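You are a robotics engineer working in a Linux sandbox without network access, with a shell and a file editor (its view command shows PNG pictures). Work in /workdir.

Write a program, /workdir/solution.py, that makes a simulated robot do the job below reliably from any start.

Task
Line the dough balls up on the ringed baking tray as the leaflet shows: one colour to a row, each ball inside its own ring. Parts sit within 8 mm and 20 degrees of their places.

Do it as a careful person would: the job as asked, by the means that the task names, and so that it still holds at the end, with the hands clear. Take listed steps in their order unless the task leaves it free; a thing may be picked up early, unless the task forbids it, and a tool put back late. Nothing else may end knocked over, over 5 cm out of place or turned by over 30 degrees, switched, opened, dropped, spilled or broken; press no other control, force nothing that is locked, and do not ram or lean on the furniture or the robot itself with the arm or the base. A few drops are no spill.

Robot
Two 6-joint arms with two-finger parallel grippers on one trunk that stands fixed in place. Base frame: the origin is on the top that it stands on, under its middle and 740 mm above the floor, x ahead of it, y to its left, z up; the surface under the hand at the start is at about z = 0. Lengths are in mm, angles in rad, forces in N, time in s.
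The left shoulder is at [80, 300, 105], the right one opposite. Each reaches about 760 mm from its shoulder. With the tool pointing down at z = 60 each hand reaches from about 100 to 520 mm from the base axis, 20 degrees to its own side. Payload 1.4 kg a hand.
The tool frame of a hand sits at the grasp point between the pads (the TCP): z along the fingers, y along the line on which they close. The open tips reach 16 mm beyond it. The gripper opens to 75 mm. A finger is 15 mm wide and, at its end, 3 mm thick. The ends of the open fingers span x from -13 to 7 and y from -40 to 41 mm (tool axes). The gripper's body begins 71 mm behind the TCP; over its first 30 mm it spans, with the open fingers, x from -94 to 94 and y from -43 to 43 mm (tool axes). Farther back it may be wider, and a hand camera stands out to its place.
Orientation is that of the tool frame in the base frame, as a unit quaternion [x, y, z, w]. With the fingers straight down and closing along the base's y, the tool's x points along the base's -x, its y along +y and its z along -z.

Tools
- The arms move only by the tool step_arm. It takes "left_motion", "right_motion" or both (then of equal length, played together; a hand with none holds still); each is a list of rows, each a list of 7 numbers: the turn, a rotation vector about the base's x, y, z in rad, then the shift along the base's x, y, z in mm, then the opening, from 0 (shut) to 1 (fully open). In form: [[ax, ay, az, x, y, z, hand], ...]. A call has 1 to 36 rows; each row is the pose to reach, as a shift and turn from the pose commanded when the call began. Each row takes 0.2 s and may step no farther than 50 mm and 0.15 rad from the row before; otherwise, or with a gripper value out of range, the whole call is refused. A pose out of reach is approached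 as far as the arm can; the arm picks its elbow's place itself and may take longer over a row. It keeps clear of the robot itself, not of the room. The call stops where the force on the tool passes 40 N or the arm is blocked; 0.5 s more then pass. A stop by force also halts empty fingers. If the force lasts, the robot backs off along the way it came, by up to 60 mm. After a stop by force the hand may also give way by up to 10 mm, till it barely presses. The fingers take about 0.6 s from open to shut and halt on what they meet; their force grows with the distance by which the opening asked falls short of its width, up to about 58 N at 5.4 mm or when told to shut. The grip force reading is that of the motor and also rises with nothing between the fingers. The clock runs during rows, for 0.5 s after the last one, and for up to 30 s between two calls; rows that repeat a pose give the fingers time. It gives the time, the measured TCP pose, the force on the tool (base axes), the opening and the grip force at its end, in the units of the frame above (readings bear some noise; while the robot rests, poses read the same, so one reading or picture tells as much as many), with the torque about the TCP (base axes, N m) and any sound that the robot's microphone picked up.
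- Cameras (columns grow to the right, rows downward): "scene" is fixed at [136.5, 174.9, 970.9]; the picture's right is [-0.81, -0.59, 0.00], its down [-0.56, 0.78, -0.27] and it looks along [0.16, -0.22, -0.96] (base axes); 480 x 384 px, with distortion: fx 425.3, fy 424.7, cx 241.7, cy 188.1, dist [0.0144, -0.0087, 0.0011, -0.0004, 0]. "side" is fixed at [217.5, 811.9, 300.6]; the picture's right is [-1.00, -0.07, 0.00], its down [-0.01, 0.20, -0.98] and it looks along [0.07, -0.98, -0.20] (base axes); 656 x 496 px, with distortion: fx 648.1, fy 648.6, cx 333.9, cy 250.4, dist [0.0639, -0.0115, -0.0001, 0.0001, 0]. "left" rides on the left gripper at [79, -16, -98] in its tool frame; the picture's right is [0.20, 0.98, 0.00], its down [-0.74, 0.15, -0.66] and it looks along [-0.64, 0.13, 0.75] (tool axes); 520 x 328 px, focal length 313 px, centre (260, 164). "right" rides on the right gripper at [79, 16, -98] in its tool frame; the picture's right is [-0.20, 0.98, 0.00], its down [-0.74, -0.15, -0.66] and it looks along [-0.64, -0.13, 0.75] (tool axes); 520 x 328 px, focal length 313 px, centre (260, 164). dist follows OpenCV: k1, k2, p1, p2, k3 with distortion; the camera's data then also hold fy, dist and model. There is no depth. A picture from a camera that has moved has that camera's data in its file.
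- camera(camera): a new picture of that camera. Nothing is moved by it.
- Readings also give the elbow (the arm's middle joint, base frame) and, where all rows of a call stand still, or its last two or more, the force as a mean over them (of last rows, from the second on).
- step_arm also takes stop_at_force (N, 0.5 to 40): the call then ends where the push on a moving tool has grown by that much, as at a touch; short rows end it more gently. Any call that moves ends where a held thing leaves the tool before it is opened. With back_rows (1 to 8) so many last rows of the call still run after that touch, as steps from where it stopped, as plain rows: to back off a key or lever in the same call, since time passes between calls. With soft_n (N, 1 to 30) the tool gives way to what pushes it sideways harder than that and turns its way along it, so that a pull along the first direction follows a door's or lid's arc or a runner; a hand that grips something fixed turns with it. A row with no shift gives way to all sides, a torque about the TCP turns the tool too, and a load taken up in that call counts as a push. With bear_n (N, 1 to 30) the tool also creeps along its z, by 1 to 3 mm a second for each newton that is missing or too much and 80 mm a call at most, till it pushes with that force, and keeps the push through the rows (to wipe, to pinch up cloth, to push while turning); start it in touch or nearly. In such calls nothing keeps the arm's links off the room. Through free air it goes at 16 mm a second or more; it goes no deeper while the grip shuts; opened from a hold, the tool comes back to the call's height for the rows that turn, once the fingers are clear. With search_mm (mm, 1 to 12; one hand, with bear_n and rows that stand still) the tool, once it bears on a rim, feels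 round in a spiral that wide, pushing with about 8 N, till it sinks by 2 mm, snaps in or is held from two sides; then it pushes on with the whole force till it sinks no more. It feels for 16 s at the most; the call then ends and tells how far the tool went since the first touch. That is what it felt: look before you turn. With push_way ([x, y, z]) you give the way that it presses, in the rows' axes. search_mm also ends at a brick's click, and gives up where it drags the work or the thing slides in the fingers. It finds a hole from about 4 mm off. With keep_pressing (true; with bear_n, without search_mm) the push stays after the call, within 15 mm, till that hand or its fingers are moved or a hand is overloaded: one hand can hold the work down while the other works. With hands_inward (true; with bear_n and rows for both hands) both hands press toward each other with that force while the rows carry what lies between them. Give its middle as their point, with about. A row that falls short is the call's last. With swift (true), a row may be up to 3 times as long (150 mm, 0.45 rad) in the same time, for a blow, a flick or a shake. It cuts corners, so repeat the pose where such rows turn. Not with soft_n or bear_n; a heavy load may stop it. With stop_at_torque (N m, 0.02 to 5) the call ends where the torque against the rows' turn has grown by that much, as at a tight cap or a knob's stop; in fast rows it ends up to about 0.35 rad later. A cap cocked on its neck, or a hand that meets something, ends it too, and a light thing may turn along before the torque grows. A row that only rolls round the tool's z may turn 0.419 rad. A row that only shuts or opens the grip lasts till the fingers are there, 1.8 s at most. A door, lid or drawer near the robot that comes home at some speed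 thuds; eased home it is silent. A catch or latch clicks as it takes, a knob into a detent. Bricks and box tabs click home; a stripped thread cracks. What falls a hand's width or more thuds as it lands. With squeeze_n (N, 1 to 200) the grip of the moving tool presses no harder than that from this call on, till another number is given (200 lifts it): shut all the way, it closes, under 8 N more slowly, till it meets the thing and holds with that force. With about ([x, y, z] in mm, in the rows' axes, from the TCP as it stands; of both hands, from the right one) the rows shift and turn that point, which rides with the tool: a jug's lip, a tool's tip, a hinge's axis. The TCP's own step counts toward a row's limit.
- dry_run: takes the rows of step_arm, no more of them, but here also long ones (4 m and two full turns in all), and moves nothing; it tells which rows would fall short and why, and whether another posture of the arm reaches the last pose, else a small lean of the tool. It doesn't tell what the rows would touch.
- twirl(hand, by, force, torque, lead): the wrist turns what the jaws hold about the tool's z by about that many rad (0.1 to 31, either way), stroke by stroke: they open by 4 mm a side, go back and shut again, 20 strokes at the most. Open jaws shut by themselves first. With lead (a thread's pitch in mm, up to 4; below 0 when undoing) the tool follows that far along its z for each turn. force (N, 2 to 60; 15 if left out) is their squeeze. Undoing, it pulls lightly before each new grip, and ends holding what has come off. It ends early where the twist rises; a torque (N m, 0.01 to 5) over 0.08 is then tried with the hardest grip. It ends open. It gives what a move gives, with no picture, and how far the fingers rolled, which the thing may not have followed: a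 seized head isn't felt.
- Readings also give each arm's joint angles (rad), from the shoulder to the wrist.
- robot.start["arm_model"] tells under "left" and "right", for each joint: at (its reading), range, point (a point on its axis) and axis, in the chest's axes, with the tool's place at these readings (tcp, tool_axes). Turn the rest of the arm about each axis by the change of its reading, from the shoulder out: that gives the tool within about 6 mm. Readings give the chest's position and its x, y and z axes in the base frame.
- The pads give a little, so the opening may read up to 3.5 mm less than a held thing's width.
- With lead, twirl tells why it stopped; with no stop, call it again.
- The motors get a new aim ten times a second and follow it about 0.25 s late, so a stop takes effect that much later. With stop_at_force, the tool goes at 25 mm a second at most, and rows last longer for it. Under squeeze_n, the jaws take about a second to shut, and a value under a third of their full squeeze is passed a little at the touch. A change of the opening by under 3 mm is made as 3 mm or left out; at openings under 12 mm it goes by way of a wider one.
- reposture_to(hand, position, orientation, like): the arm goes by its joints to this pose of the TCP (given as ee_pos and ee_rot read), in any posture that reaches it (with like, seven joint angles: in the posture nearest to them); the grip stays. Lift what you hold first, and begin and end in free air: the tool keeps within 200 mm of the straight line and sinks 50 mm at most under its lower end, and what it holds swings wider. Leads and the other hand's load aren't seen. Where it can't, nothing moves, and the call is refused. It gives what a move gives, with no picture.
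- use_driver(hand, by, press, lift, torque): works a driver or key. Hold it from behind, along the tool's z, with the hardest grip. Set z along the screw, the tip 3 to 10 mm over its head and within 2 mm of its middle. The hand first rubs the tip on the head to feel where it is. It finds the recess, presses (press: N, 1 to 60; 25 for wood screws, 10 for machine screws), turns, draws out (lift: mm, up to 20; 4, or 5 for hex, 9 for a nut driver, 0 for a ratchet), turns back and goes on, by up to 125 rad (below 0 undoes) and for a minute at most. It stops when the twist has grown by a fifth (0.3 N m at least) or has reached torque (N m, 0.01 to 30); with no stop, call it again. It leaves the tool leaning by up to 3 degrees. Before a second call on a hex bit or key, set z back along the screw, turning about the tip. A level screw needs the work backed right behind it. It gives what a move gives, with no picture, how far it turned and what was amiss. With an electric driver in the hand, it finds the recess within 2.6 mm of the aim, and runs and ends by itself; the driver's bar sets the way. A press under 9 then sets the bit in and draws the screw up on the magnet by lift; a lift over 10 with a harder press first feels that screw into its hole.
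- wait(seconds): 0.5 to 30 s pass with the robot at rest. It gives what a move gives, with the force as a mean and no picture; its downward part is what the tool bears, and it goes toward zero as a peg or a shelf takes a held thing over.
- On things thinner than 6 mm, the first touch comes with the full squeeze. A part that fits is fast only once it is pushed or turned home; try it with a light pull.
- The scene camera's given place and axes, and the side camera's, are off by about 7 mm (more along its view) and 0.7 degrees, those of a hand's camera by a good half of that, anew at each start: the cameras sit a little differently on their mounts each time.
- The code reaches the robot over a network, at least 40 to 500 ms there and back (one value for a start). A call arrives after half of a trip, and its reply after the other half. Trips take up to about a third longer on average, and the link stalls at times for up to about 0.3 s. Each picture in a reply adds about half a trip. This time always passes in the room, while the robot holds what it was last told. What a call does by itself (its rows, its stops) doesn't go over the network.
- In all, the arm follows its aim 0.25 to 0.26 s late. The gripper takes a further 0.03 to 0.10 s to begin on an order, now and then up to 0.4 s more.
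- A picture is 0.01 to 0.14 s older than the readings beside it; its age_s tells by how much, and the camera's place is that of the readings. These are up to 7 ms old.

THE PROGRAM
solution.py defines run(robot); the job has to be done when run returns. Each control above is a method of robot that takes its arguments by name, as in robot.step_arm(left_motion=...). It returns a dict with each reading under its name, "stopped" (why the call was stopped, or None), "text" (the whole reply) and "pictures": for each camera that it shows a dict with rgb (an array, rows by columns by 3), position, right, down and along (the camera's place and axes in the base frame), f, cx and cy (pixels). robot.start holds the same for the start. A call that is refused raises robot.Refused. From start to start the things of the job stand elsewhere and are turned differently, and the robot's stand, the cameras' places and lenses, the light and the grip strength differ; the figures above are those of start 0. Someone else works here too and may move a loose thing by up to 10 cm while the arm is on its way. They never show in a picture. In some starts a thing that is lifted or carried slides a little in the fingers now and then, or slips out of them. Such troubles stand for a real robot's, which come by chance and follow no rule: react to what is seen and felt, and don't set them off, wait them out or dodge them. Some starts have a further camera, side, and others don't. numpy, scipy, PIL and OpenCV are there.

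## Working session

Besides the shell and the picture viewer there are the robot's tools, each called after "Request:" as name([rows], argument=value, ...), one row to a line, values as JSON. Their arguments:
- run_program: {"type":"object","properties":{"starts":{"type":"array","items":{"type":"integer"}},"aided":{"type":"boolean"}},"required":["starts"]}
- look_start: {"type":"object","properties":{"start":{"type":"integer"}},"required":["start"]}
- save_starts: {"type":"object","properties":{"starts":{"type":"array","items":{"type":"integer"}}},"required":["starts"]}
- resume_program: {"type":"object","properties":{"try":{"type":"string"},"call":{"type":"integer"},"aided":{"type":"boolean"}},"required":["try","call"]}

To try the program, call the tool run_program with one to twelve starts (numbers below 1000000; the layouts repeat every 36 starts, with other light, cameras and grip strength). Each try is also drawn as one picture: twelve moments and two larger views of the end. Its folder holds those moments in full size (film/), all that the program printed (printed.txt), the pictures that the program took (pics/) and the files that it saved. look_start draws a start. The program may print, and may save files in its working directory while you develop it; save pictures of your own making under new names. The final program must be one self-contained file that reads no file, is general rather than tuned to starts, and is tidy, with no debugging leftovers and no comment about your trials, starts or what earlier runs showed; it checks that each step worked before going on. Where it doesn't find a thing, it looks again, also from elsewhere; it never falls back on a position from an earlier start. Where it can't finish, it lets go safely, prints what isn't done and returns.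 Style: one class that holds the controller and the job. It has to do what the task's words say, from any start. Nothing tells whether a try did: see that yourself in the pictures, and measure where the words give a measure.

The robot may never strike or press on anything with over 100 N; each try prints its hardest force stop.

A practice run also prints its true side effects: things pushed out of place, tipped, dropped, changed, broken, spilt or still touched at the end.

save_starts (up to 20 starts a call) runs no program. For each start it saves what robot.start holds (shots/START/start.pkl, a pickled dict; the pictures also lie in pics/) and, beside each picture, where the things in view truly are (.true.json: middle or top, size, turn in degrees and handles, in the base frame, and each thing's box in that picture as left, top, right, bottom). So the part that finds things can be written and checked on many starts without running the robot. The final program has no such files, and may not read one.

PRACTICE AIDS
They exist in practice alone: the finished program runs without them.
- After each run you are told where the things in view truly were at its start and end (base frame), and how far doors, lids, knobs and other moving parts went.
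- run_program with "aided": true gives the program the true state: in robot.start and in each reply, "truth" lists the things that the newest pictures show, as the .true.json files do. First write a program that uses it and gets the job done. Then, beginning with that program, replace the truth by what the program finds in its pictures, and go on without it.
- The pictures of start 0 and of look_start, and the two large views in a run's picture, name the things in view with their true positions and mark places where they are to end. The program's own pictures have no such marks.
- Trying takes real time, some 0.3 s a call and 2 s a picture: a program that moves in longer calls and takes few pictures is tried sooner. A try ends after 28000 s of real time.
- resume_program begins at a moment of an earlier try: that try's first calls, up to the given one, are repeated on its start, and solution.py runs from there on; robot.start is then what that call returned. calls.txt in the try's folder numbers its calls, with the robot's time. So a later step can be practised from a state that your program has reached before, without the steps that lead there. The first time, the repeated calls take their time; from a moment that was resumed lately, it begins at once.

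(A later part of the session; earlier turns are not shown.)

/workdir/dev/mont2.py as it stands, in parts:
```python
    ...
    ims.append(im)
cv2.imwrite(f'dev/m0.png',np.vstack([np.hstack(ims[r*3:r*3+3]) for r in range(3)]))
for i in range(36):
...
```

```bash
cd /workdir; ls runs/004_start4 runs/004_start4/pics | head -100; head -120 runs/004_start4/printed.txt | cut -c1-600
```

```text
runs/004_start4:
calls.txt
film
film.png
log.pkl
pics
printed.txt
solution.py

runs/004_start4/pics:
000_left.json
000_left.png
000_right.json
000_right.png
000_scene.json
000_scene.png
000_side.json
000_side.png
002_left.json
002_left.png
005_left.json
005_left.png
008_left.json
008_left.png
010_left.json
010_left.png
012_left.json
012_left.png
014_left.json
014_left.png
017_left.json
017_left.png
019_left.json
019_left.png
021_left.json
021_left.png
023_left.json
023_left.png
026_left.json
026_left.png
028_left.json
028_left.png
030_left.json
030_left.png
032_left.json
032_left.png
035_left.json
035_left.png
037_left.json
037_left.png
039_left.json
039_left.png
042_left.json
042_left.png
043_scene.json
043_scene.png
045_left.json
045_left.png
047_left.json
047_left.png
050_left.json
050_left.png
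052_left.json
052_left.png
055_left.json
055_left.png
057_left.json
057_left.png
059_left.json
059_left.png
062_left.json
062_left.png
064_left.json
064_left.png
065_scene.json
065_scene.png
[{'name': 'ringed baking tray', 'centre': [307.0, 231.0, 14.0], 'size': [289.0, 219.0, 28.0], 'yaw': -31.0, 'tilt': 0, 'foot_top_z': [0.0, 29.0]}, {'name': 'chilled dough ball', 'centre': [197.0, -138.0, 16.0], 'size': [27.0, 27.0, 25.0], 'yaw': -13.0, 'tilt': 0, 'foot_top_z': [3.0, 28.0]}]
go [330. 240. 130.] 1.4 None [327.6, 239.3, 130.1] [0.106, 0.994, -0.003, -0.008] [2.7, -0.2, 1.2] 75.0 0.1 []
   err [-2.4 -0.7  0.1] [-0.2  0.9  0.4] real 0.6
t: 1.4
left_ee_pos: [327.6, 239.3, 130.1]
left_ee_rot: [0.106, 0.994, -0.003, -0.008]
left_contact_force: [2.7, -0.2, 1.2]
left_ft_torque: [-0.04, 0.05, -0.01]
left_grip_width: 75.0
left_grasp_force: 0.1
left_joint angles: [0.216, 0.19, 0.0, 1.6, 1.367, 1.56, 0.003]
left_elbow: [128.0, 285.0, 364.2]
right_ee_pos: [399.3, -296.5, 130.7]
right_ee_rot: [0.004, 1.0, 0.003, 0.004]
right_contact_force: [-0.4, 0.2, -0.3]
right_ft_torque: [0.0, 0.01, 0.01]
right_grip_width: 75.0
right_grasp_force: 0.1
right_joint angles: [0.005, 0.433, 0.0, 1.272, 1.429, 1.564, 0.014]
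right_elbow: [191.2, -298.9, 345.0]
left joints allow a turn about the tool's z of: [2.094, -2.094]
chest position: [-0.0, -0.0, 105.1]
chest axes: [[1.0, 0.0, 0.0], [0.0, 1.0, 0.0], [0.0, 0.0, 1.0]]
dict_keys(['stopped', 'text', 't', 'left_ee_pos', 'left_ee_rot', 'left_contact_force', 'left_ft_torque', 'left_grip_width', 'left_grasp_force', 'left_joint angles', 'left_elbow', 'right_ee_pos', 'right_ee_rot', 'right_contact_force', 'right_ft_torque', 'right_grip_width', 'right_grasp_force', 'right_joint angles', 'right_elbow', "left joints allow a turn about the tool's z of", 'chest position', 'chest axes', 'truth', 'pictures'])
cam left None None None None None None None ['left']
taken
dict_keys(['stopped', 'text', 'taken', 'truth', 'pictures'])
{'stopped': None, 'text': 'left hand would fall short: row 1 (row 1: joint 4 at its end (1 is at the shoulder); short by 197.0 mm and 0.0 rad; no clear posture reaches the last pose from here)', 'left hand would fall short': 'row 1 (row 1: joint 4 at its end (1 is at the shoulder); short by 197.0 mm and 0.0 rad; no clear posture reaches the last pose from here)', 'truth': [{'name': 'ringed baking tray', 'centre': [307.0, 231.0, 14.0], 'size': [289.0, 219.0, 28.0], 'yaw': -31.0, 'tilt': 0, 'foot_top_z': [0.0, 29.0]}, {'name': 'chilled dough ball', 'centre': [197.0, -138.0, 16.0], 'size': [27.0,
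go [330. 240.  80.] 3.4 None [326.7, 238.8, 82.5] [0.107, 0.994, -0.004, -0.006] [0.8, 0.5, 0.8] 75.0 0.0 []
   err [-3.3 -1.2  2.5] [-0.4  0.7  0.2] real 0.5
cam left None None None None None None None ['left']
go [307. 231.  50.] 5.0 None [304.3, 231.4, 51.5] [0.132, 0.991, -0.004, -0.005] [2.6, -1.9, 1.6] 45.0 0.0 []
   err [-2.7  0.4  1.5] [-0.4  0.6  0.4] real 0.6
cam left None None None None None None None ['left']
go [307. 231.  35.] 6.9 None [305.8, 230.8, 37.7] [0.134, 0.991, -0.003, -0.001] [0.2, 0.1, 0.9] 27.0 0.1 []
   err [-1.2 -0.2  2.7] [-0.3  0.2  0.2] real 0.6
cam left None None None None None None None ['left']
go [309. 231.  35.] 8.2 None [305.9, 230.8, 36.4] [0.133, 0.991, -0.002, -0.004] [-2.2, 0.1, -0.2] 27.0 0.0 []
   err [-3.1 -0.2  1.4] [-0.2  0.5  0.3] real 0.4
cam left None None None None None None None ['left']
go [311. 231.  35.] 9.5 None [307.7, 230.4, 36.5] [0.133, 0.991, -0.002, -0.003] [-3.1, 0.7, -0.5] 27.0 0.0 []
   err [-3.3 -0.6  1.5] [-0.2  0.4  0.3] real 0.4
cam left None None None None None None None ['left']
go [313. 231.  35.] 10.8 None [310.1, 230.2, 36.1] [0.132, 0.991, -0.002, -0.003] [-1.9, 1.4, 0.1] 27.0 0.0 []
   err [-2.9 -0.8  1.1] [-0.2  0.4  0.4] real 0.4
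cam left None None None None None None None ['left']
go [311. 231.  35.] 12.1 None [309.9, 229.8, 36.2] [0.133, 0.991, -0.002, -0.002] [0.9, -0.8, 0.9] 27.0 0.0 []
   err [-1.1 -1.2  1.2] [-0.2  0.3  0.3] real 0.4
cam left None None None None None None None ['left']
go [309. 231.  35.] 13.4 None [307.5, 229.8, 34.9] [0.135, 0.991, -0.002, -0.005] [3.0, -1.5, 0.8] 27.0 0.2 []
   err [-1.5 -1.2 -0.1] [-0.1  0.6  0.1] real 0.4
cam left None None None None None None None ['left']
go [307. 231.  35.] 14.7 None [306.0, 229.7, 35.2] [0.136, 0.991, -0.002, -0.004] [1.8, 0.1, -0.5] 27.0 0.0 []
   err [-1.  -1.3  0.2] [-0.2  0.5 -0. ] real 0.4
cam left None None None None None None None ['left']
go [307. 233.  35.] 16.0 None [305.1, 231.3, 34.8] [0.133, 0.991, -0.002, -0.005] [2.1, -1.4, 0.4] 27.0 0.0 []
   err [-1.9 -1.7 -0.2] [-0.1  0.6  0.3] real 0.4
cam left None None None None None None None ['left']
go [307. 235.  35.] 17.3 None [305.1, 232.8, 34.6] [0.133, 0.991, -0.002, -0.005] [3.1, -0.3, 0.4] 27.0 0.1 []
   err [-1.9 -2.2 -0.4] [-0.1  0.6  0.3] real 0.4
cam left None None None None None None None ['left']
go [307. 237.  35.] 18.6 None [305.7, 234.9, 35.4] [0.132, 0.991, -0.002, -0.003] [3.5, -0.9, 0.4] 27.0 0.0 []
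   err [-1.3 -2.1  0.4] [-0.2  0.4  0.4] real 0.4
cam left None None None None None None None ['left']
go [307. 235.  35.] 19.9 None [304.9, 233.9, 35.1] [0.135, 0.991, -0.002, -0.004] [0.3, -0.3, -0.2] 27.0 0.0 []
   err [-2.1 -1.1  0.1] [-0.2  0.5  0.1] real 0.4
cam left None None None None None None None ['left']
go [307. 233.  35.] 21.2 None [304.6, 232.6, 34.8] [0.137, 0.99, -0.002, -0.004] [-0.5, 0.9, 0.2] 27.0 0.0 []
   err [-2.4 -0.4 -0.2] [-0.2  0.5 -0.1] real 0.4
cam left None None None None None None None ['left']
go [307. 231.  35.] 22.5 None [304.4, 231.3, 34.9] [0.14, 0.99, -0.002, -0.004] [-0.7, 1.2, -0.3] 27.0 0.0 []
   err [-2.6  0.3 -0.1] [-0.2  0.5 -0.5] real 0.4
cam left None None None None None None None ['left']
go [307. 231.  90.] 24.8 None [306.0, 230.9, 89.1] [0.139, 0.99, -0.004, 0.0] [-0.6, 0.4, -1.4] 0.0 45.8 []
   err [-1.  -0.1 -0.9] [-0.5  0.1 -0.4] real 1.1
cam left None None None None None None None ['left']
go [254. -80.  90.] 28.1 None [254.7, -81.0, 89.1] [0.513, 0.858, -0.01, 0.009] [-2.4, 3.9, -0.6] 48.8 0.1 []
   err [ 0.7 -1.  -0.9] [-1.5 -0.3  1.2] real 1.2
cam left None None None None None None None ['left']
cam scene None None None None None None None ['scene']
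go [254. -80.  55.] 30.1 None [250.9, -74.9, 52.1] [0.515, 0.857, 0.001, -0.008] [1.9, -4.7, 0.5] 48.8 0.1 []
   err [-3.1  5.1 -2.9] [0.6 0.7 0.9] real 0.6
cam left None None None None None None None ['left']
go [254. -80.  22.] 31.8 None [251.9, -75.7, 22.1] [0.515, 0.857, -0.001, -0.005] [1.7, -2.0, 0.7] 48.8 0.1 []
   err [-2.1  4.3  0.1] [0.2 0.5 0.9] real 0.7
cam left None None None None None None None ['left']
go [254. -80.  22.] 35.9 None [251.7, -76.2, 21.9] [0.516, 0.857, -0.003, -0.004] [-1.3, -1.1, 0.5] 21.2 6.4 []
   err [-2.3  3.8 -0.1] [-0.1  0.6  0.9] real 2.4
cam left None None None None None None None ['left']
go [254. -80.  70.] 37.6 None [251.7, -78.1, 64.7] [0.517, 0.856, -0.005, -0.001] [-0.7, 0.9, -1.7] 21.2 6.8 []
   err [-2.3  1.9 -5.3] [-0.4  0.4  0.7] real 1.2
cam left None None None None None None None ['left']
go [307. 231.  70.] 41.1 None [306.5, 233.9, 68.7] [0.127, 0.992, 0.001, -0.004] [2.6, -0.8, 0.9] 21.2 7.3 []
   err [-0.5  2.9 -1.3] [0.2 0.4 1. ] real 2.1
cam left None None None None None None None ['left']
go [307. 231.  35.] 42.8 None [305.5, 234.8, 36.1] [0.129, 0.992, 0.0, -0.003] [-0.2, 0.2, 1.3] 21.2 7.4 []
   err [-1.5  3.8  1.1] [0.  0.3 0.8] real 1.1
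cam left None None None None None None None ['left']
go [307. 231.  20.] 44.3 None [305.1, 234.3, 21.2] [0.129, 0.992, 0.0, -0.003] [0.9, -0.1, 1.5] 21.2 6.5 []
   err [-1.9  3.3  1.2] [0.  0.3 0.8] real 0.9
cam left None None None None None None None ['left']
go [307. 231.  20.] 46.5 None [305.5, 234.3, 19.8] [0.129, 0.992, 0.0, -0.001] [1.8, -0.2, 1.1] 45.2 0.1 []
   err [-1.5  3.3 -0.2] [0.  0.1 0.8] real 1.2
cam left None None None None None None None ['left']
go [307. 231.  70.] 48.4 None [307.9, 233.8, 66.5] [0.128, 0.992, -0.001, 0.004] [1.2, 0.5, -2.2] 45.2 0.0 []
   err [ 0.9  2.8 -3.5] [-0.2 -0.4  0.9] real 0.7
cam left None None None None None None None ['left']
cam scene None None None None None None None ['scene']
```

View /workdir/runs/004_start4/film.png

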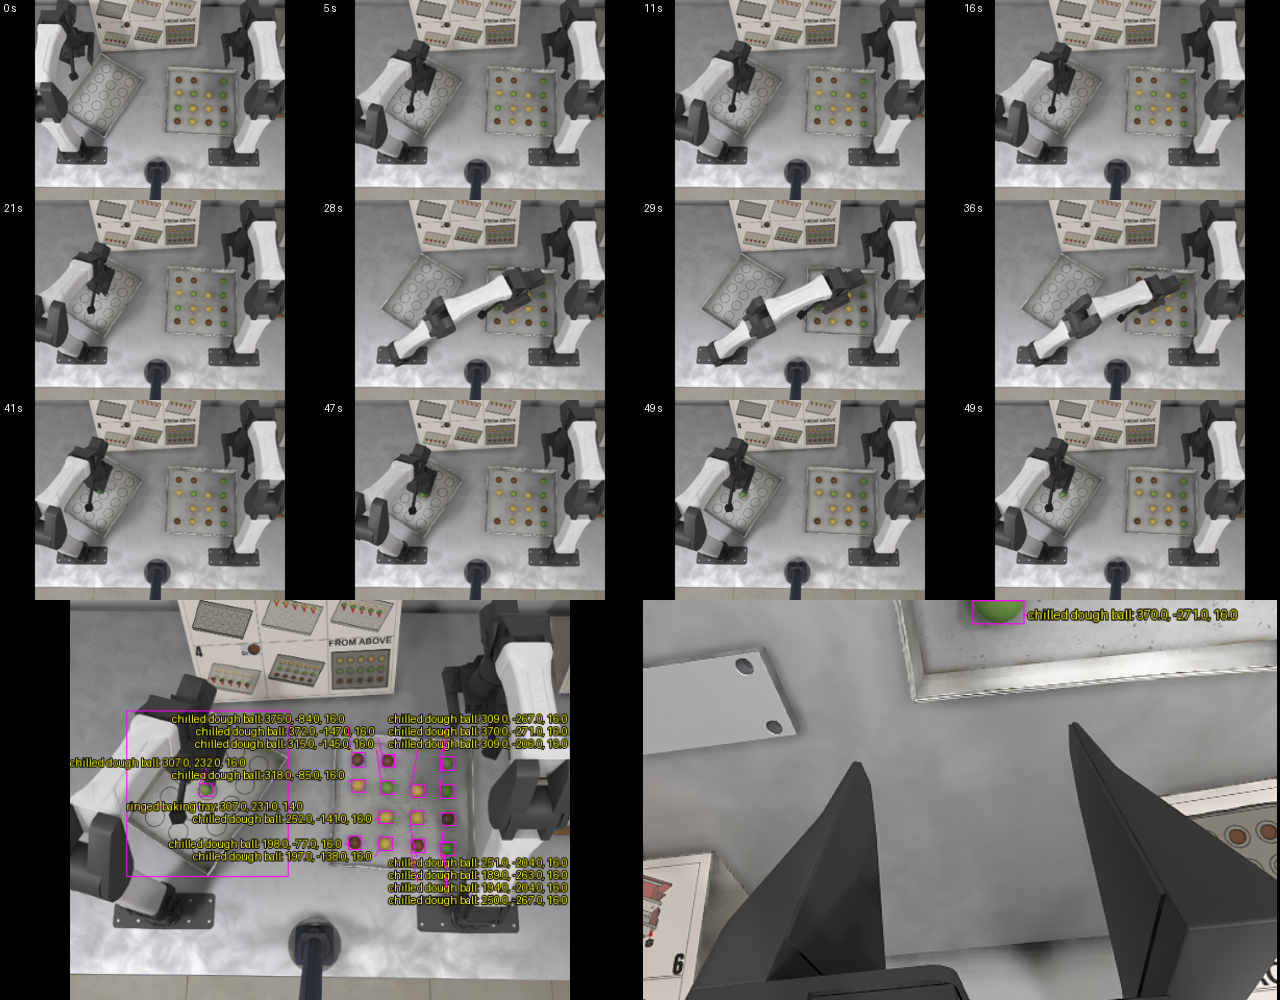

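```bash
cd /workdir; cat > dev/sheet.py <<'E'
import sys,cv2,numpy as np,glob,os
def sheet(files,out,cols=3,scale=1.0):
    ims=[]
    for f in files:
        im=cv2.imread(f) if isinstance(f,str) else f
        if scale!=1: im=cv2.resize(im,None,fx=scale,fy=scale,interpolation=cv2.INTER_AREA if scale<1 else cv2.INTER_CUBIC)
        im=im.copy()
        if isinstance(f,str): cv2.putText(im,os.path.basename(f)[:-4],(5,18),0,0.6,(0,0,255),2)
        ims.append(im)
    h=max(i.shape[0] for i in ims); w=max(i.shape[1] for i in ims)
    ims=[cv2.copyMakeBorder(i,0,h-i.shape[0],0,w-i.shape[1],0) for i in ims]
    while len(ims)%cols: ims.append(np.zeros_like(ims[0]))
    cv2.imwrite(out,np.vstack([np.hstack(ims[r:r+cols]) for r in range(0,len(ims),cols)]))
if __name__=='__main__':
    d=sys.argv[1]; cols=int(sys.argv[2]); sc=float(sys.argv[3])
    fs=[]
    for n in sys.argv[4:]: fs+=sorted(glob.glob(f'{d}/pics/{n}*.png'))
    sheet(fs,'dev/m0.png',cols,sc)
E
python3 dev/sheet.py runs/004_start4 3 1 002 005 008 010 039 042 045 047 050 052 055 057 059 062 064
```

```text
(no output)
```

View /workdir/dev/m0.png

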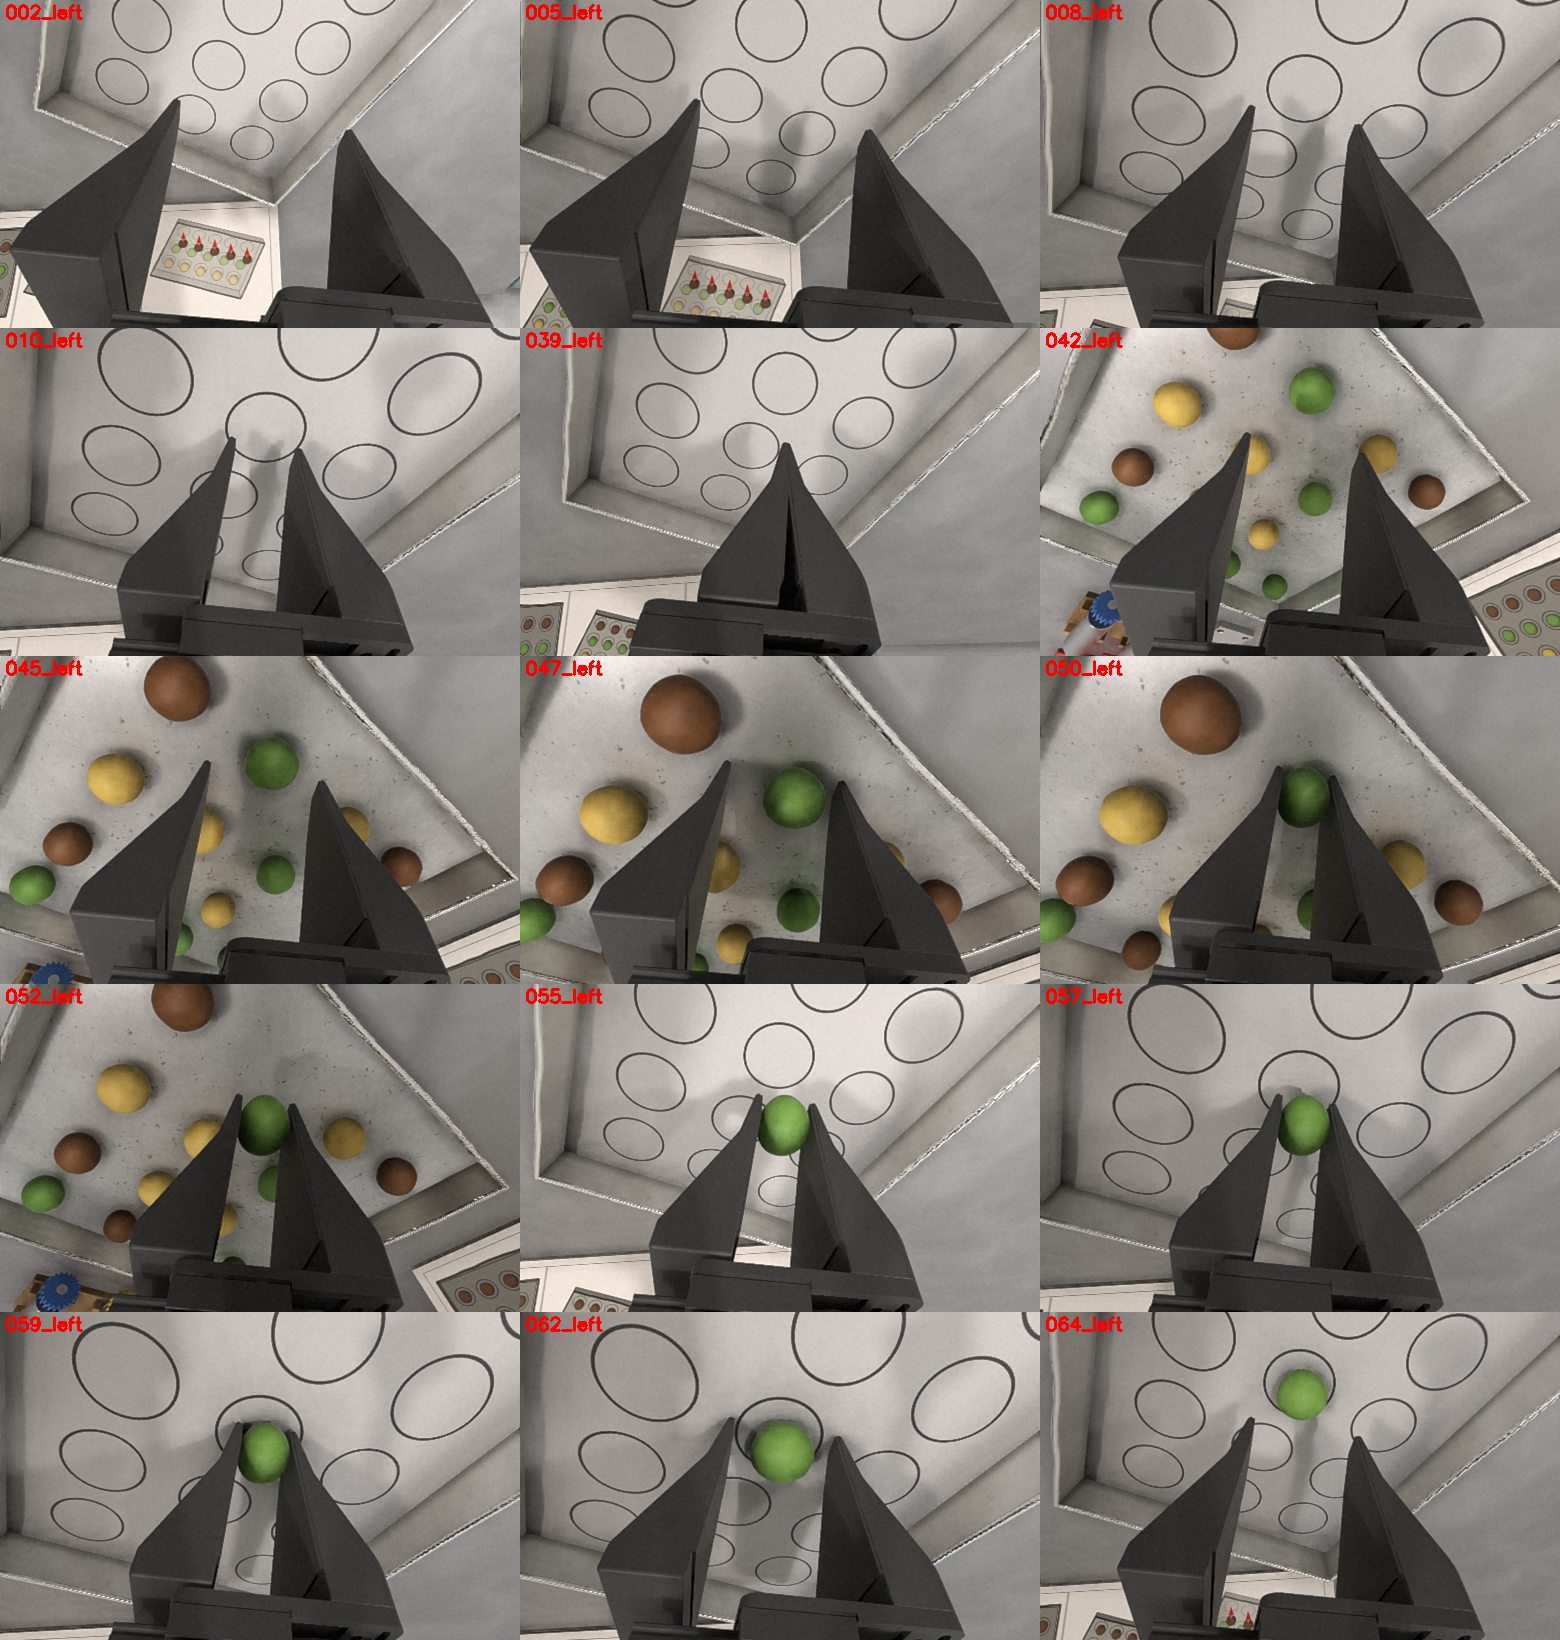

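```bash
cd /workdir; cat > dev/geo.py <<'E'
import pickle,cv2,numpy as np,json
from scipy.spatial.transform import Rotation as Rot
from scipy.optimize import least_squares
from scipy.ndimage import map_coordinates
def load(i): return pickle.load(open(f'/workdir/shots/{i}/start.pkl','rb'))
def truth(i): return json.load(open(f'/workdir/shots/{i}/pics/000_scene.true.json'))['things']
def project(c,P):
    R=np.array([c['right'],c['down'],c['along']]); q=(np.asarray(P,float)-c['position'])@R.T
    x=q[...,0]/q[...,2]; y=q[...,1]/q[...,2]
    if c.get('dist') is not None:
        k1,k2,p1,p2,k3=c['dist']; r=x*x+y*y; k=1+k1*r+k2*r*r+k3*r**3
        x,y=x*k+2*p1*x*y+p2*(r+2*x*x),y*k+p1*(r+2*y*y)+2*p2*x*y
    return np.stack([c['f']*x+c['cx'],c.get('fy',c['f'])*y+c['cy']],-1)
def rect(c,ctr,yaw,half=(170,130),z=3,res=0.5):
    u,v=np.meshgrid(np.arange(-half[0],half[0],res),np.arange(half[1],-half[1],-res))
    cs,sn=np.cos(yaw),np.sin(yaw)
    P=np.stack([ctr[0]+cs*u-sn*v,ctr[1]+sn*u+cs*v,u*0+z],-1)
    uv=project(c,P).astype(np.float32)
    return cv2.remap(c['rgb'],uv[...,0],uv[...,1],cv2.INTER_CUBIC)
E
cat > dev/t1.py <<'E'
import sys; sys.path.insert(0,'dev')
from geo import *
from sheet import sheet
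ims=[]
for i in [0,8,9,14,24,27,35,18,26]:
    t=truth(i)[0]; ims.append(rect(load(i)['pictures']['scene'],t['centre'],np.radians(t['yaw']),res=0.6)[...,::-1])
sheet(ims,'dev/m0.png',3)
E
python3 dev/t1.py
```

```text
(no output)
```

View /workdir/dev/m0.png

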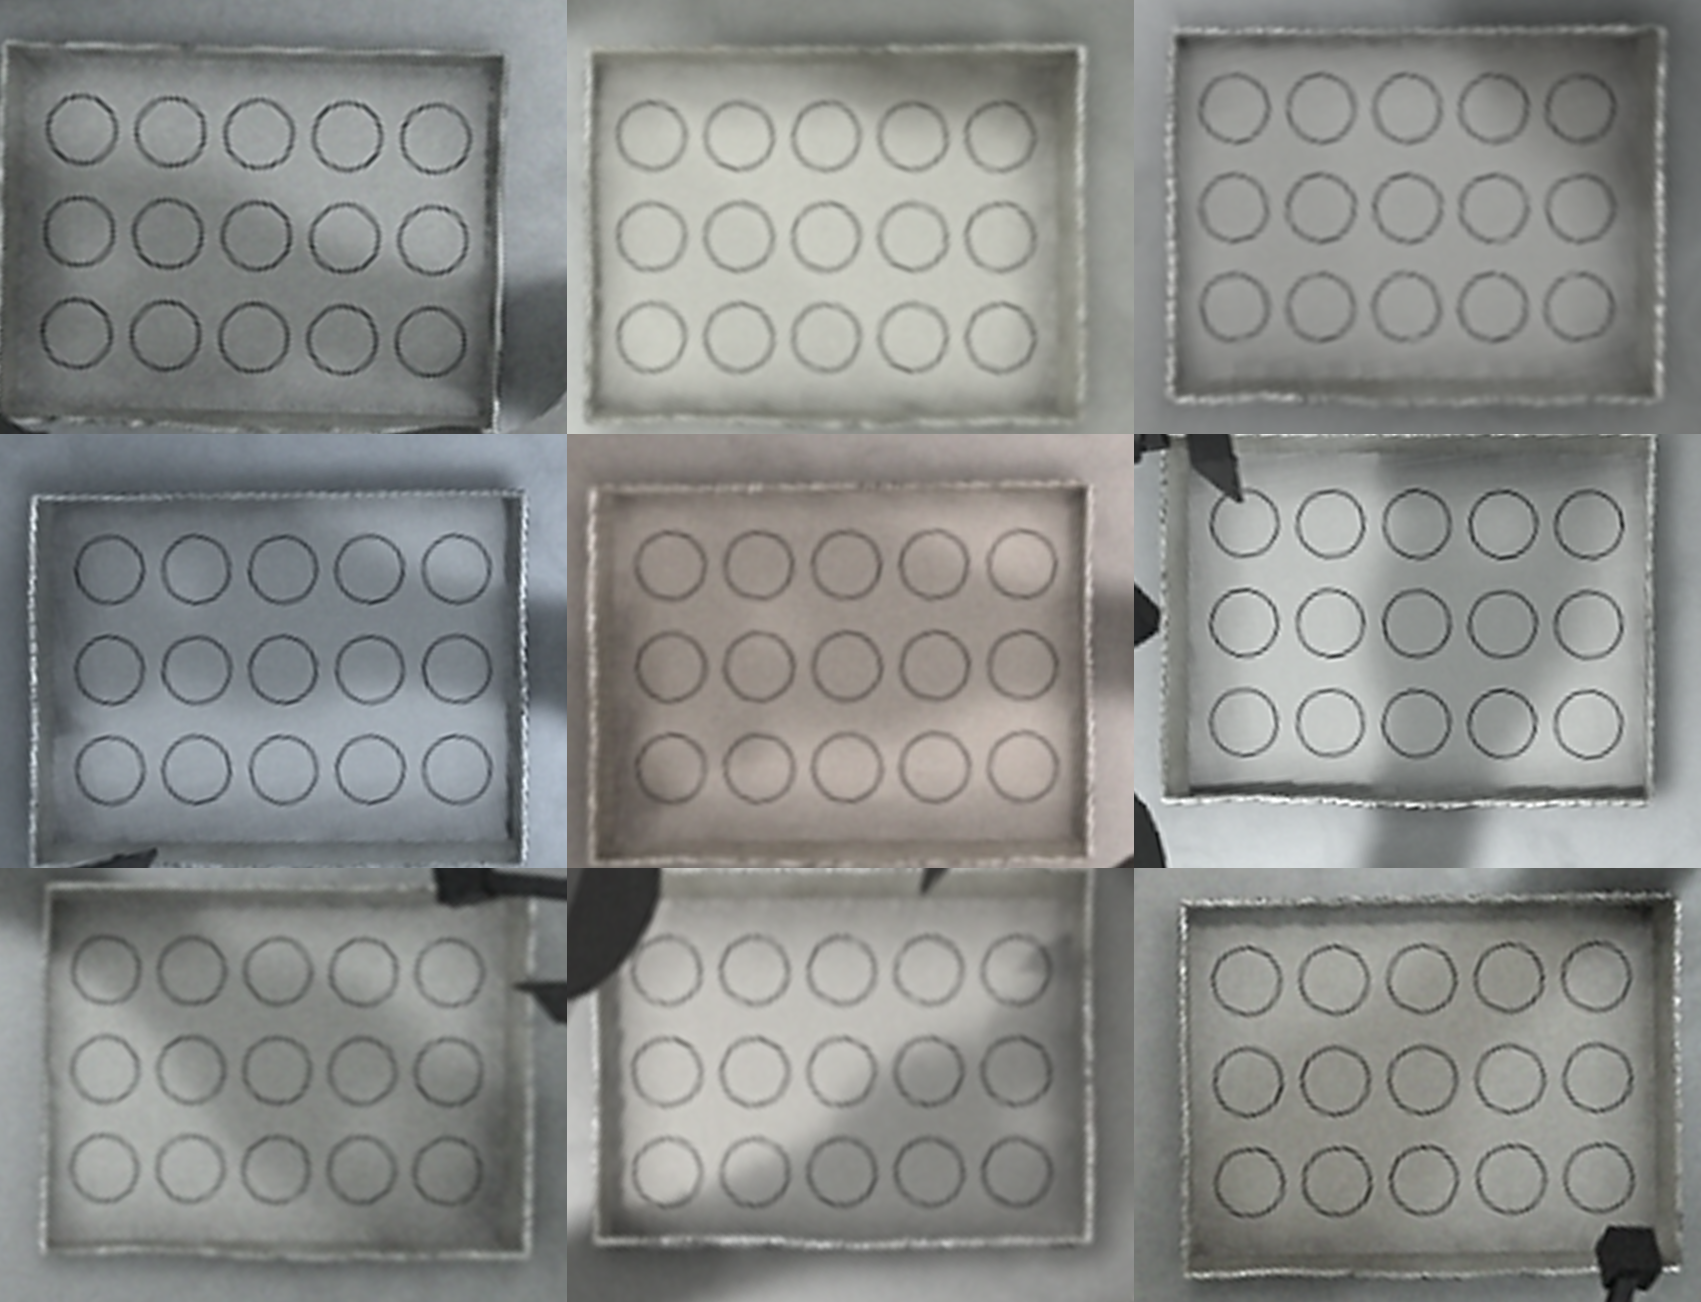

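```bash
cd /workdir; cat >> dev/geo.py <<'E'

def ridge(rgb,k):
    g=cv2.GaussianBlur(rgb.astype(np.float32).mean(2),(0,0),0.6)
    c=cv2.morphologyEx(g,cv2.MORPH_CLOSE,cv2.getStructuringElement(cv2.MORPH_ELLIPSE,(k,k)))
    return (c-g)/(c+15)
def ringpts(px=52,py=60,r=20.3,n=48):
    a=np.arange(n)*2*np.pi/n
    c=np.array([[i*px,j*py,0] for j in(-1,0,1) for i in range(-2,3)],float)
    d=np.stack([np.cos(a),np.sin(a),0*a],-1)
    return (c[:,None]+r*d).reshape(-1,3),np.tile(d,(15,1))
def fit(c,R,t,free=False,reach=(7,5,3,2,1.5,1.5),geo=(52,60,20.3)):
    """tray pose R,t in the camera's nominal base frame"""
    rd=ridge(c['rgb'],11); H,W=rd.shape
    geo=np.array(geo,float)
    for rc in reach:
        P,D=ringpts(*geo)
        s=np.linspace(-rc,rc,41)
        uv=project(c,(P[:,None]+s[None,:,None]*D[:,None])@R.T+t)
        ok=((uv>3)&(uv<[W-4,H-4])).all((1,2))
        v=map_coordinates(rd,[uv[...,1],uv[...,0]],order=1)
        mx=v.max(1); k=v.argmax(1)
        ok&=(mx>0.15)&(k>0)&(k<40)
        w=np.clip(v-0.6*mx[:,None],0,None)*(np.abs(s[None]-s[k][:,None])<1.5)
        off=(w*s).sum(1)/(w.sum(1)+1e-9)
        obs=project(c,(P+off[:,None]*D)@R.T+t)[ok]
        T=np.stack([-D[:,1],D[:,0],D[:,2]],-1)
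        tg=project(c,(P+T*0.5)@R.T+t)-project(c,(P-T*0.5)@R.T+t); tg/=np.linalg.norm(tg,axis=1)[:,None]
        nm=np.stack([-tg[:,1],tg[:,0]],-1)[ok]
        def res(x):
            g=geo+([0,x[6],x[7]] if free else 0)
            Q=ringpts(*g)[0][ok]
            return ((project(c,Q@(Rot.from_rotvec(x[:3]).as_matrix()@R).T+t+x[3:6])-obs)*nm).sum(1)
        o=least_squares(res,np.zeros(8 if free else 6),loss='cauchy',f_scale=max(0.4,rc/2))
        x=o.x; R=Rot.from_rotvec(x[:3]).as_matrix()@R; t=t+x[3:6]
        if free: geo=geo+[0,x[6],x[7]]
    return R,t,geo,ok.sum(),np.median(np.abs(o.fun))
E
cat > dev/t2.py <<'E'
import sys; sys.path.insert(0,'dev')
from geo import *
L=pickle.load(open('runs/004_start4/log.pkl','rb'))
R0=Rot.from_euler('z',-31,degrees=True).as_matrix(); t0=np.array([307,231,3.])
for tag,r in L:
    if 'left_ee_pos' in r: last=r
    if tag=='cam left' and last['left_ee_pos'][1]>100:
        c=r['pictures']['left']
        R,t,g,n,e=fit(c,R0,t0,free=True)
        R,t,_,n,e=fit(c,R,t,reach=(2,1.5))
        dR=R0@R.T; p=np.array(last['left_ee_pos'])
        print(p,'geo',g.round(2),n,round(e,2),'rot err',np.degrees(Rot.from_matrix(dR).as_rotvec()).round(2),'tcp err',(dR@(p-t)+t0-p).round(1),c['age_s'])
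E
python3 dev/t2.py
```

```text
[327.6 239.3 130.1] geo [52.   59.97 19.81] 353 0.55 rot err [ 0.21 -2.12  0.66] tcp err [-1.5 -2.5  7.5] 0.039
[326.7 238.8  82.5] geo [52.   59.96 19.82] 377 0.57 rot err [ 0.13 -2.35  0.76] tcp err [-1.7 -1.9  7.8] 0.028
[304.3 231.4  51.5] geo [52.   59.95 19.82] 406 0.59 rot err [ 0.07 -2.26  0.92] tcp err [-1.5 -2.3  7.1] 0.044
[305.8 230.8  37.7] geo [52.   59.96 19.82] 389 0.67 rot err [ 0.28 -2.39  1.04] tcp err [-1.6 -3.   7.5] 0.05
[305.9 230.8  36.4] geo [52.   59.96 19.82] 387 0.7 rot err [ 0.3  -2.33  0.99] tcp err [-1.5 -3.   7.5] 0.031
[307.7 230.4  36.5] geo [52.   59.96 19.82] 382 0.67 rot err [ 0.3  -2.35  0.98] tcp err [-1.6 -3.   7.1] 0.023
[310.1 230.2  36.1] geo [52.   59.96 19.82] 378 0.68 rot err [ 0.29 -2.35  0.92] tcp err [-1.7 -3.5  7.4] 0.044
[309.9 229.8  36.2] geo [52.   59.96 19.82] 378 0.67 rot err [ 0.31 -2.33  1.02] tcp err [-1.3 -3.1  7.2] 0.046
[307.5 229.8  34.9] geo [52.   59.95 19.82] 382 0.67 rot err [ 0.33 -2.28  1.04] tcp err [-1.4 -2.9  7.2] 0.038
[306.  229.7  35.2] geo [52.   59.95 19.81] 383 0.68 rot err [ 0.09 -2.26  0.87] tcp err [-1.3 -2.3  7.2] 0.049
[305.1 231.3  34.8] geo [52.   59.95 19.81] 381 0.71 rot err [ 0.28 -2.3   0.75] tcp err [-1.7 -4.1  6.8] 0.028
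[305.1 232.8  34.6] geo [52.   59.96 19.81] 389 0.7 rot err [ 0.29 -2.29  0.7 ] tcp err [-1.9 -4.2  6.9] 0.049
[305.7 234.9  35.4] geo [52.   59.95 19.81] 390 0.67 rot err [ 0.28 -2.29  0.71] tcp err [-1.6 -4.   7. ] 0.041
[304.9 233.9  35.1] geo [52.   59.96 19.82] 387 0.63 rot err [ 0.07 -2.27  0.78] tcp err [-1.6 -2.6  6.9] 0.043
[304.6 232.6  34.8] geo [52.   59.96 19.82] 390 0.65 rot err [ 0.05 -2.3   0.78] tcp err [-1.6 -2.2  7.1] 0.044
[304.4 231.3  34.9] geo [52.   59.95 19.81] 386 0.64 rot err [ 0.06 -2.33  0.79] tcp err [-1.5 -2.1  7. ] 0.023
[306.  230.9  89.1] geo [52.   59.99 19.82] 395 0.59 rot err [ 0.34 -2.47  0.88] tcp err [-1.8 -3.3  7. ] 0.026
[306.5 233.9  68.7] geo [52.   59.98 19.83] 383 0.55 rot err [ 0.46 -2.18  0.82] tcp err [-1.6 -3.4  7.4] 0.039
[305.5 234.8  36.1] geo [52.   59.96 19.82] 368 0.61 rot err [ 0.37 -2.41  0.73] tcp err [-1.6 -3.8  7.4] 0.032
[305.1 234.3  21.2] geo [52.   59.95 19.82] 360 0.59 rot err [ 0.19 -2.44  0.72] tcp err [-1.7 -3.1  7.2] 0.047
[305.5 234.3  19.8] geo [52.   59.95 19.81] 394 0.56 rot err [ 0.12 -2.35  0.69] tcp err [-1.6 -2.6  7.1] 0.05
[307.9 233.8  66.5] geo [52.   59.96 19.82] 399 0.64 rot err [ 0.21 -2.31  0.8 ] tcp err [-1.6 -3.1  7.1] 0.042
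```

```bash
cd /workdir; cat > dev/t3.py <<'E'
import sys; sys.path.insert(0,'dev')
from geo import *
from sheet import sheet
ims=[]
for i in range(36):
    s=load(i)
    ims.append(s['pictures']['left']['rgb'][...,::-1])
sheet(ims,'dev/m0.png',6,0.62)
for h in ('left','right'):
  for i in range(3):
    s=load(i); c=s['pictures'][h]; R=Rot.from_quat(s[h+'_ee_rot']).as_matrix()
    print(h,(R.T@(c['position']-s[h+'_ee_pos'])).round(2),(np.array([c['right'],c['down'],c['along']])@R).round(4).tolist())
L=pickle.load(open('runs/004_start4/log.pkl','rb'))
P=[r['pictures']['left']['rgb'][...,::-1] for t,r in L if t=='cam left']
sheet([P[0][70:200,130:400],P[-2][70:200,130:400],P[-3][70:200,130:400],P[-9][70:200,130:400]],'dev/m1.png',2,3.5)
E
python3 dev/t3.py
```

```text
left [ 77.86 -17.15 -97.59] [[0.2042, 0.9789, 0.0008], [-0.7394, 0.1548, -0.6552], [-0.6414, 0.1331, 0.7555]]
left [ 77.45 -15.86 -97.9 ] [[0.2035, 0.9791, 0.0012], [-0.7388, 0.1544, -0.6559], [-0.6424, 0.1326, 0.7548]]
left [ 79.51 -16.3  -97.75] [[0.2037, 0.9791, 0.0002], [-0.7386, 0.1539, -0.6563], [-0.6426, 0.1334, 0.7546]]
right [ 78.11  16.11 -97.24] [[-0.2031, 0.9792, -0.0006], [-0.7388, -0.1536, -0.6561], [-0.6426, -0.1328, 0.7546]]
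right [ 78.36  16.85 -97.4 ] [[-0.2035, 0.979, -0.0001], [-0.739, -0.1537, -0.6559], [-0.6422, -0.1334, 0.7548]]
right [ 79.25  16.14 -97.48] [[-0.2023, 0.9793, 0.0003], [-0.7393, -0.1526, -0.6558], [-0.6422, -0.1329, 0.7549]]
```

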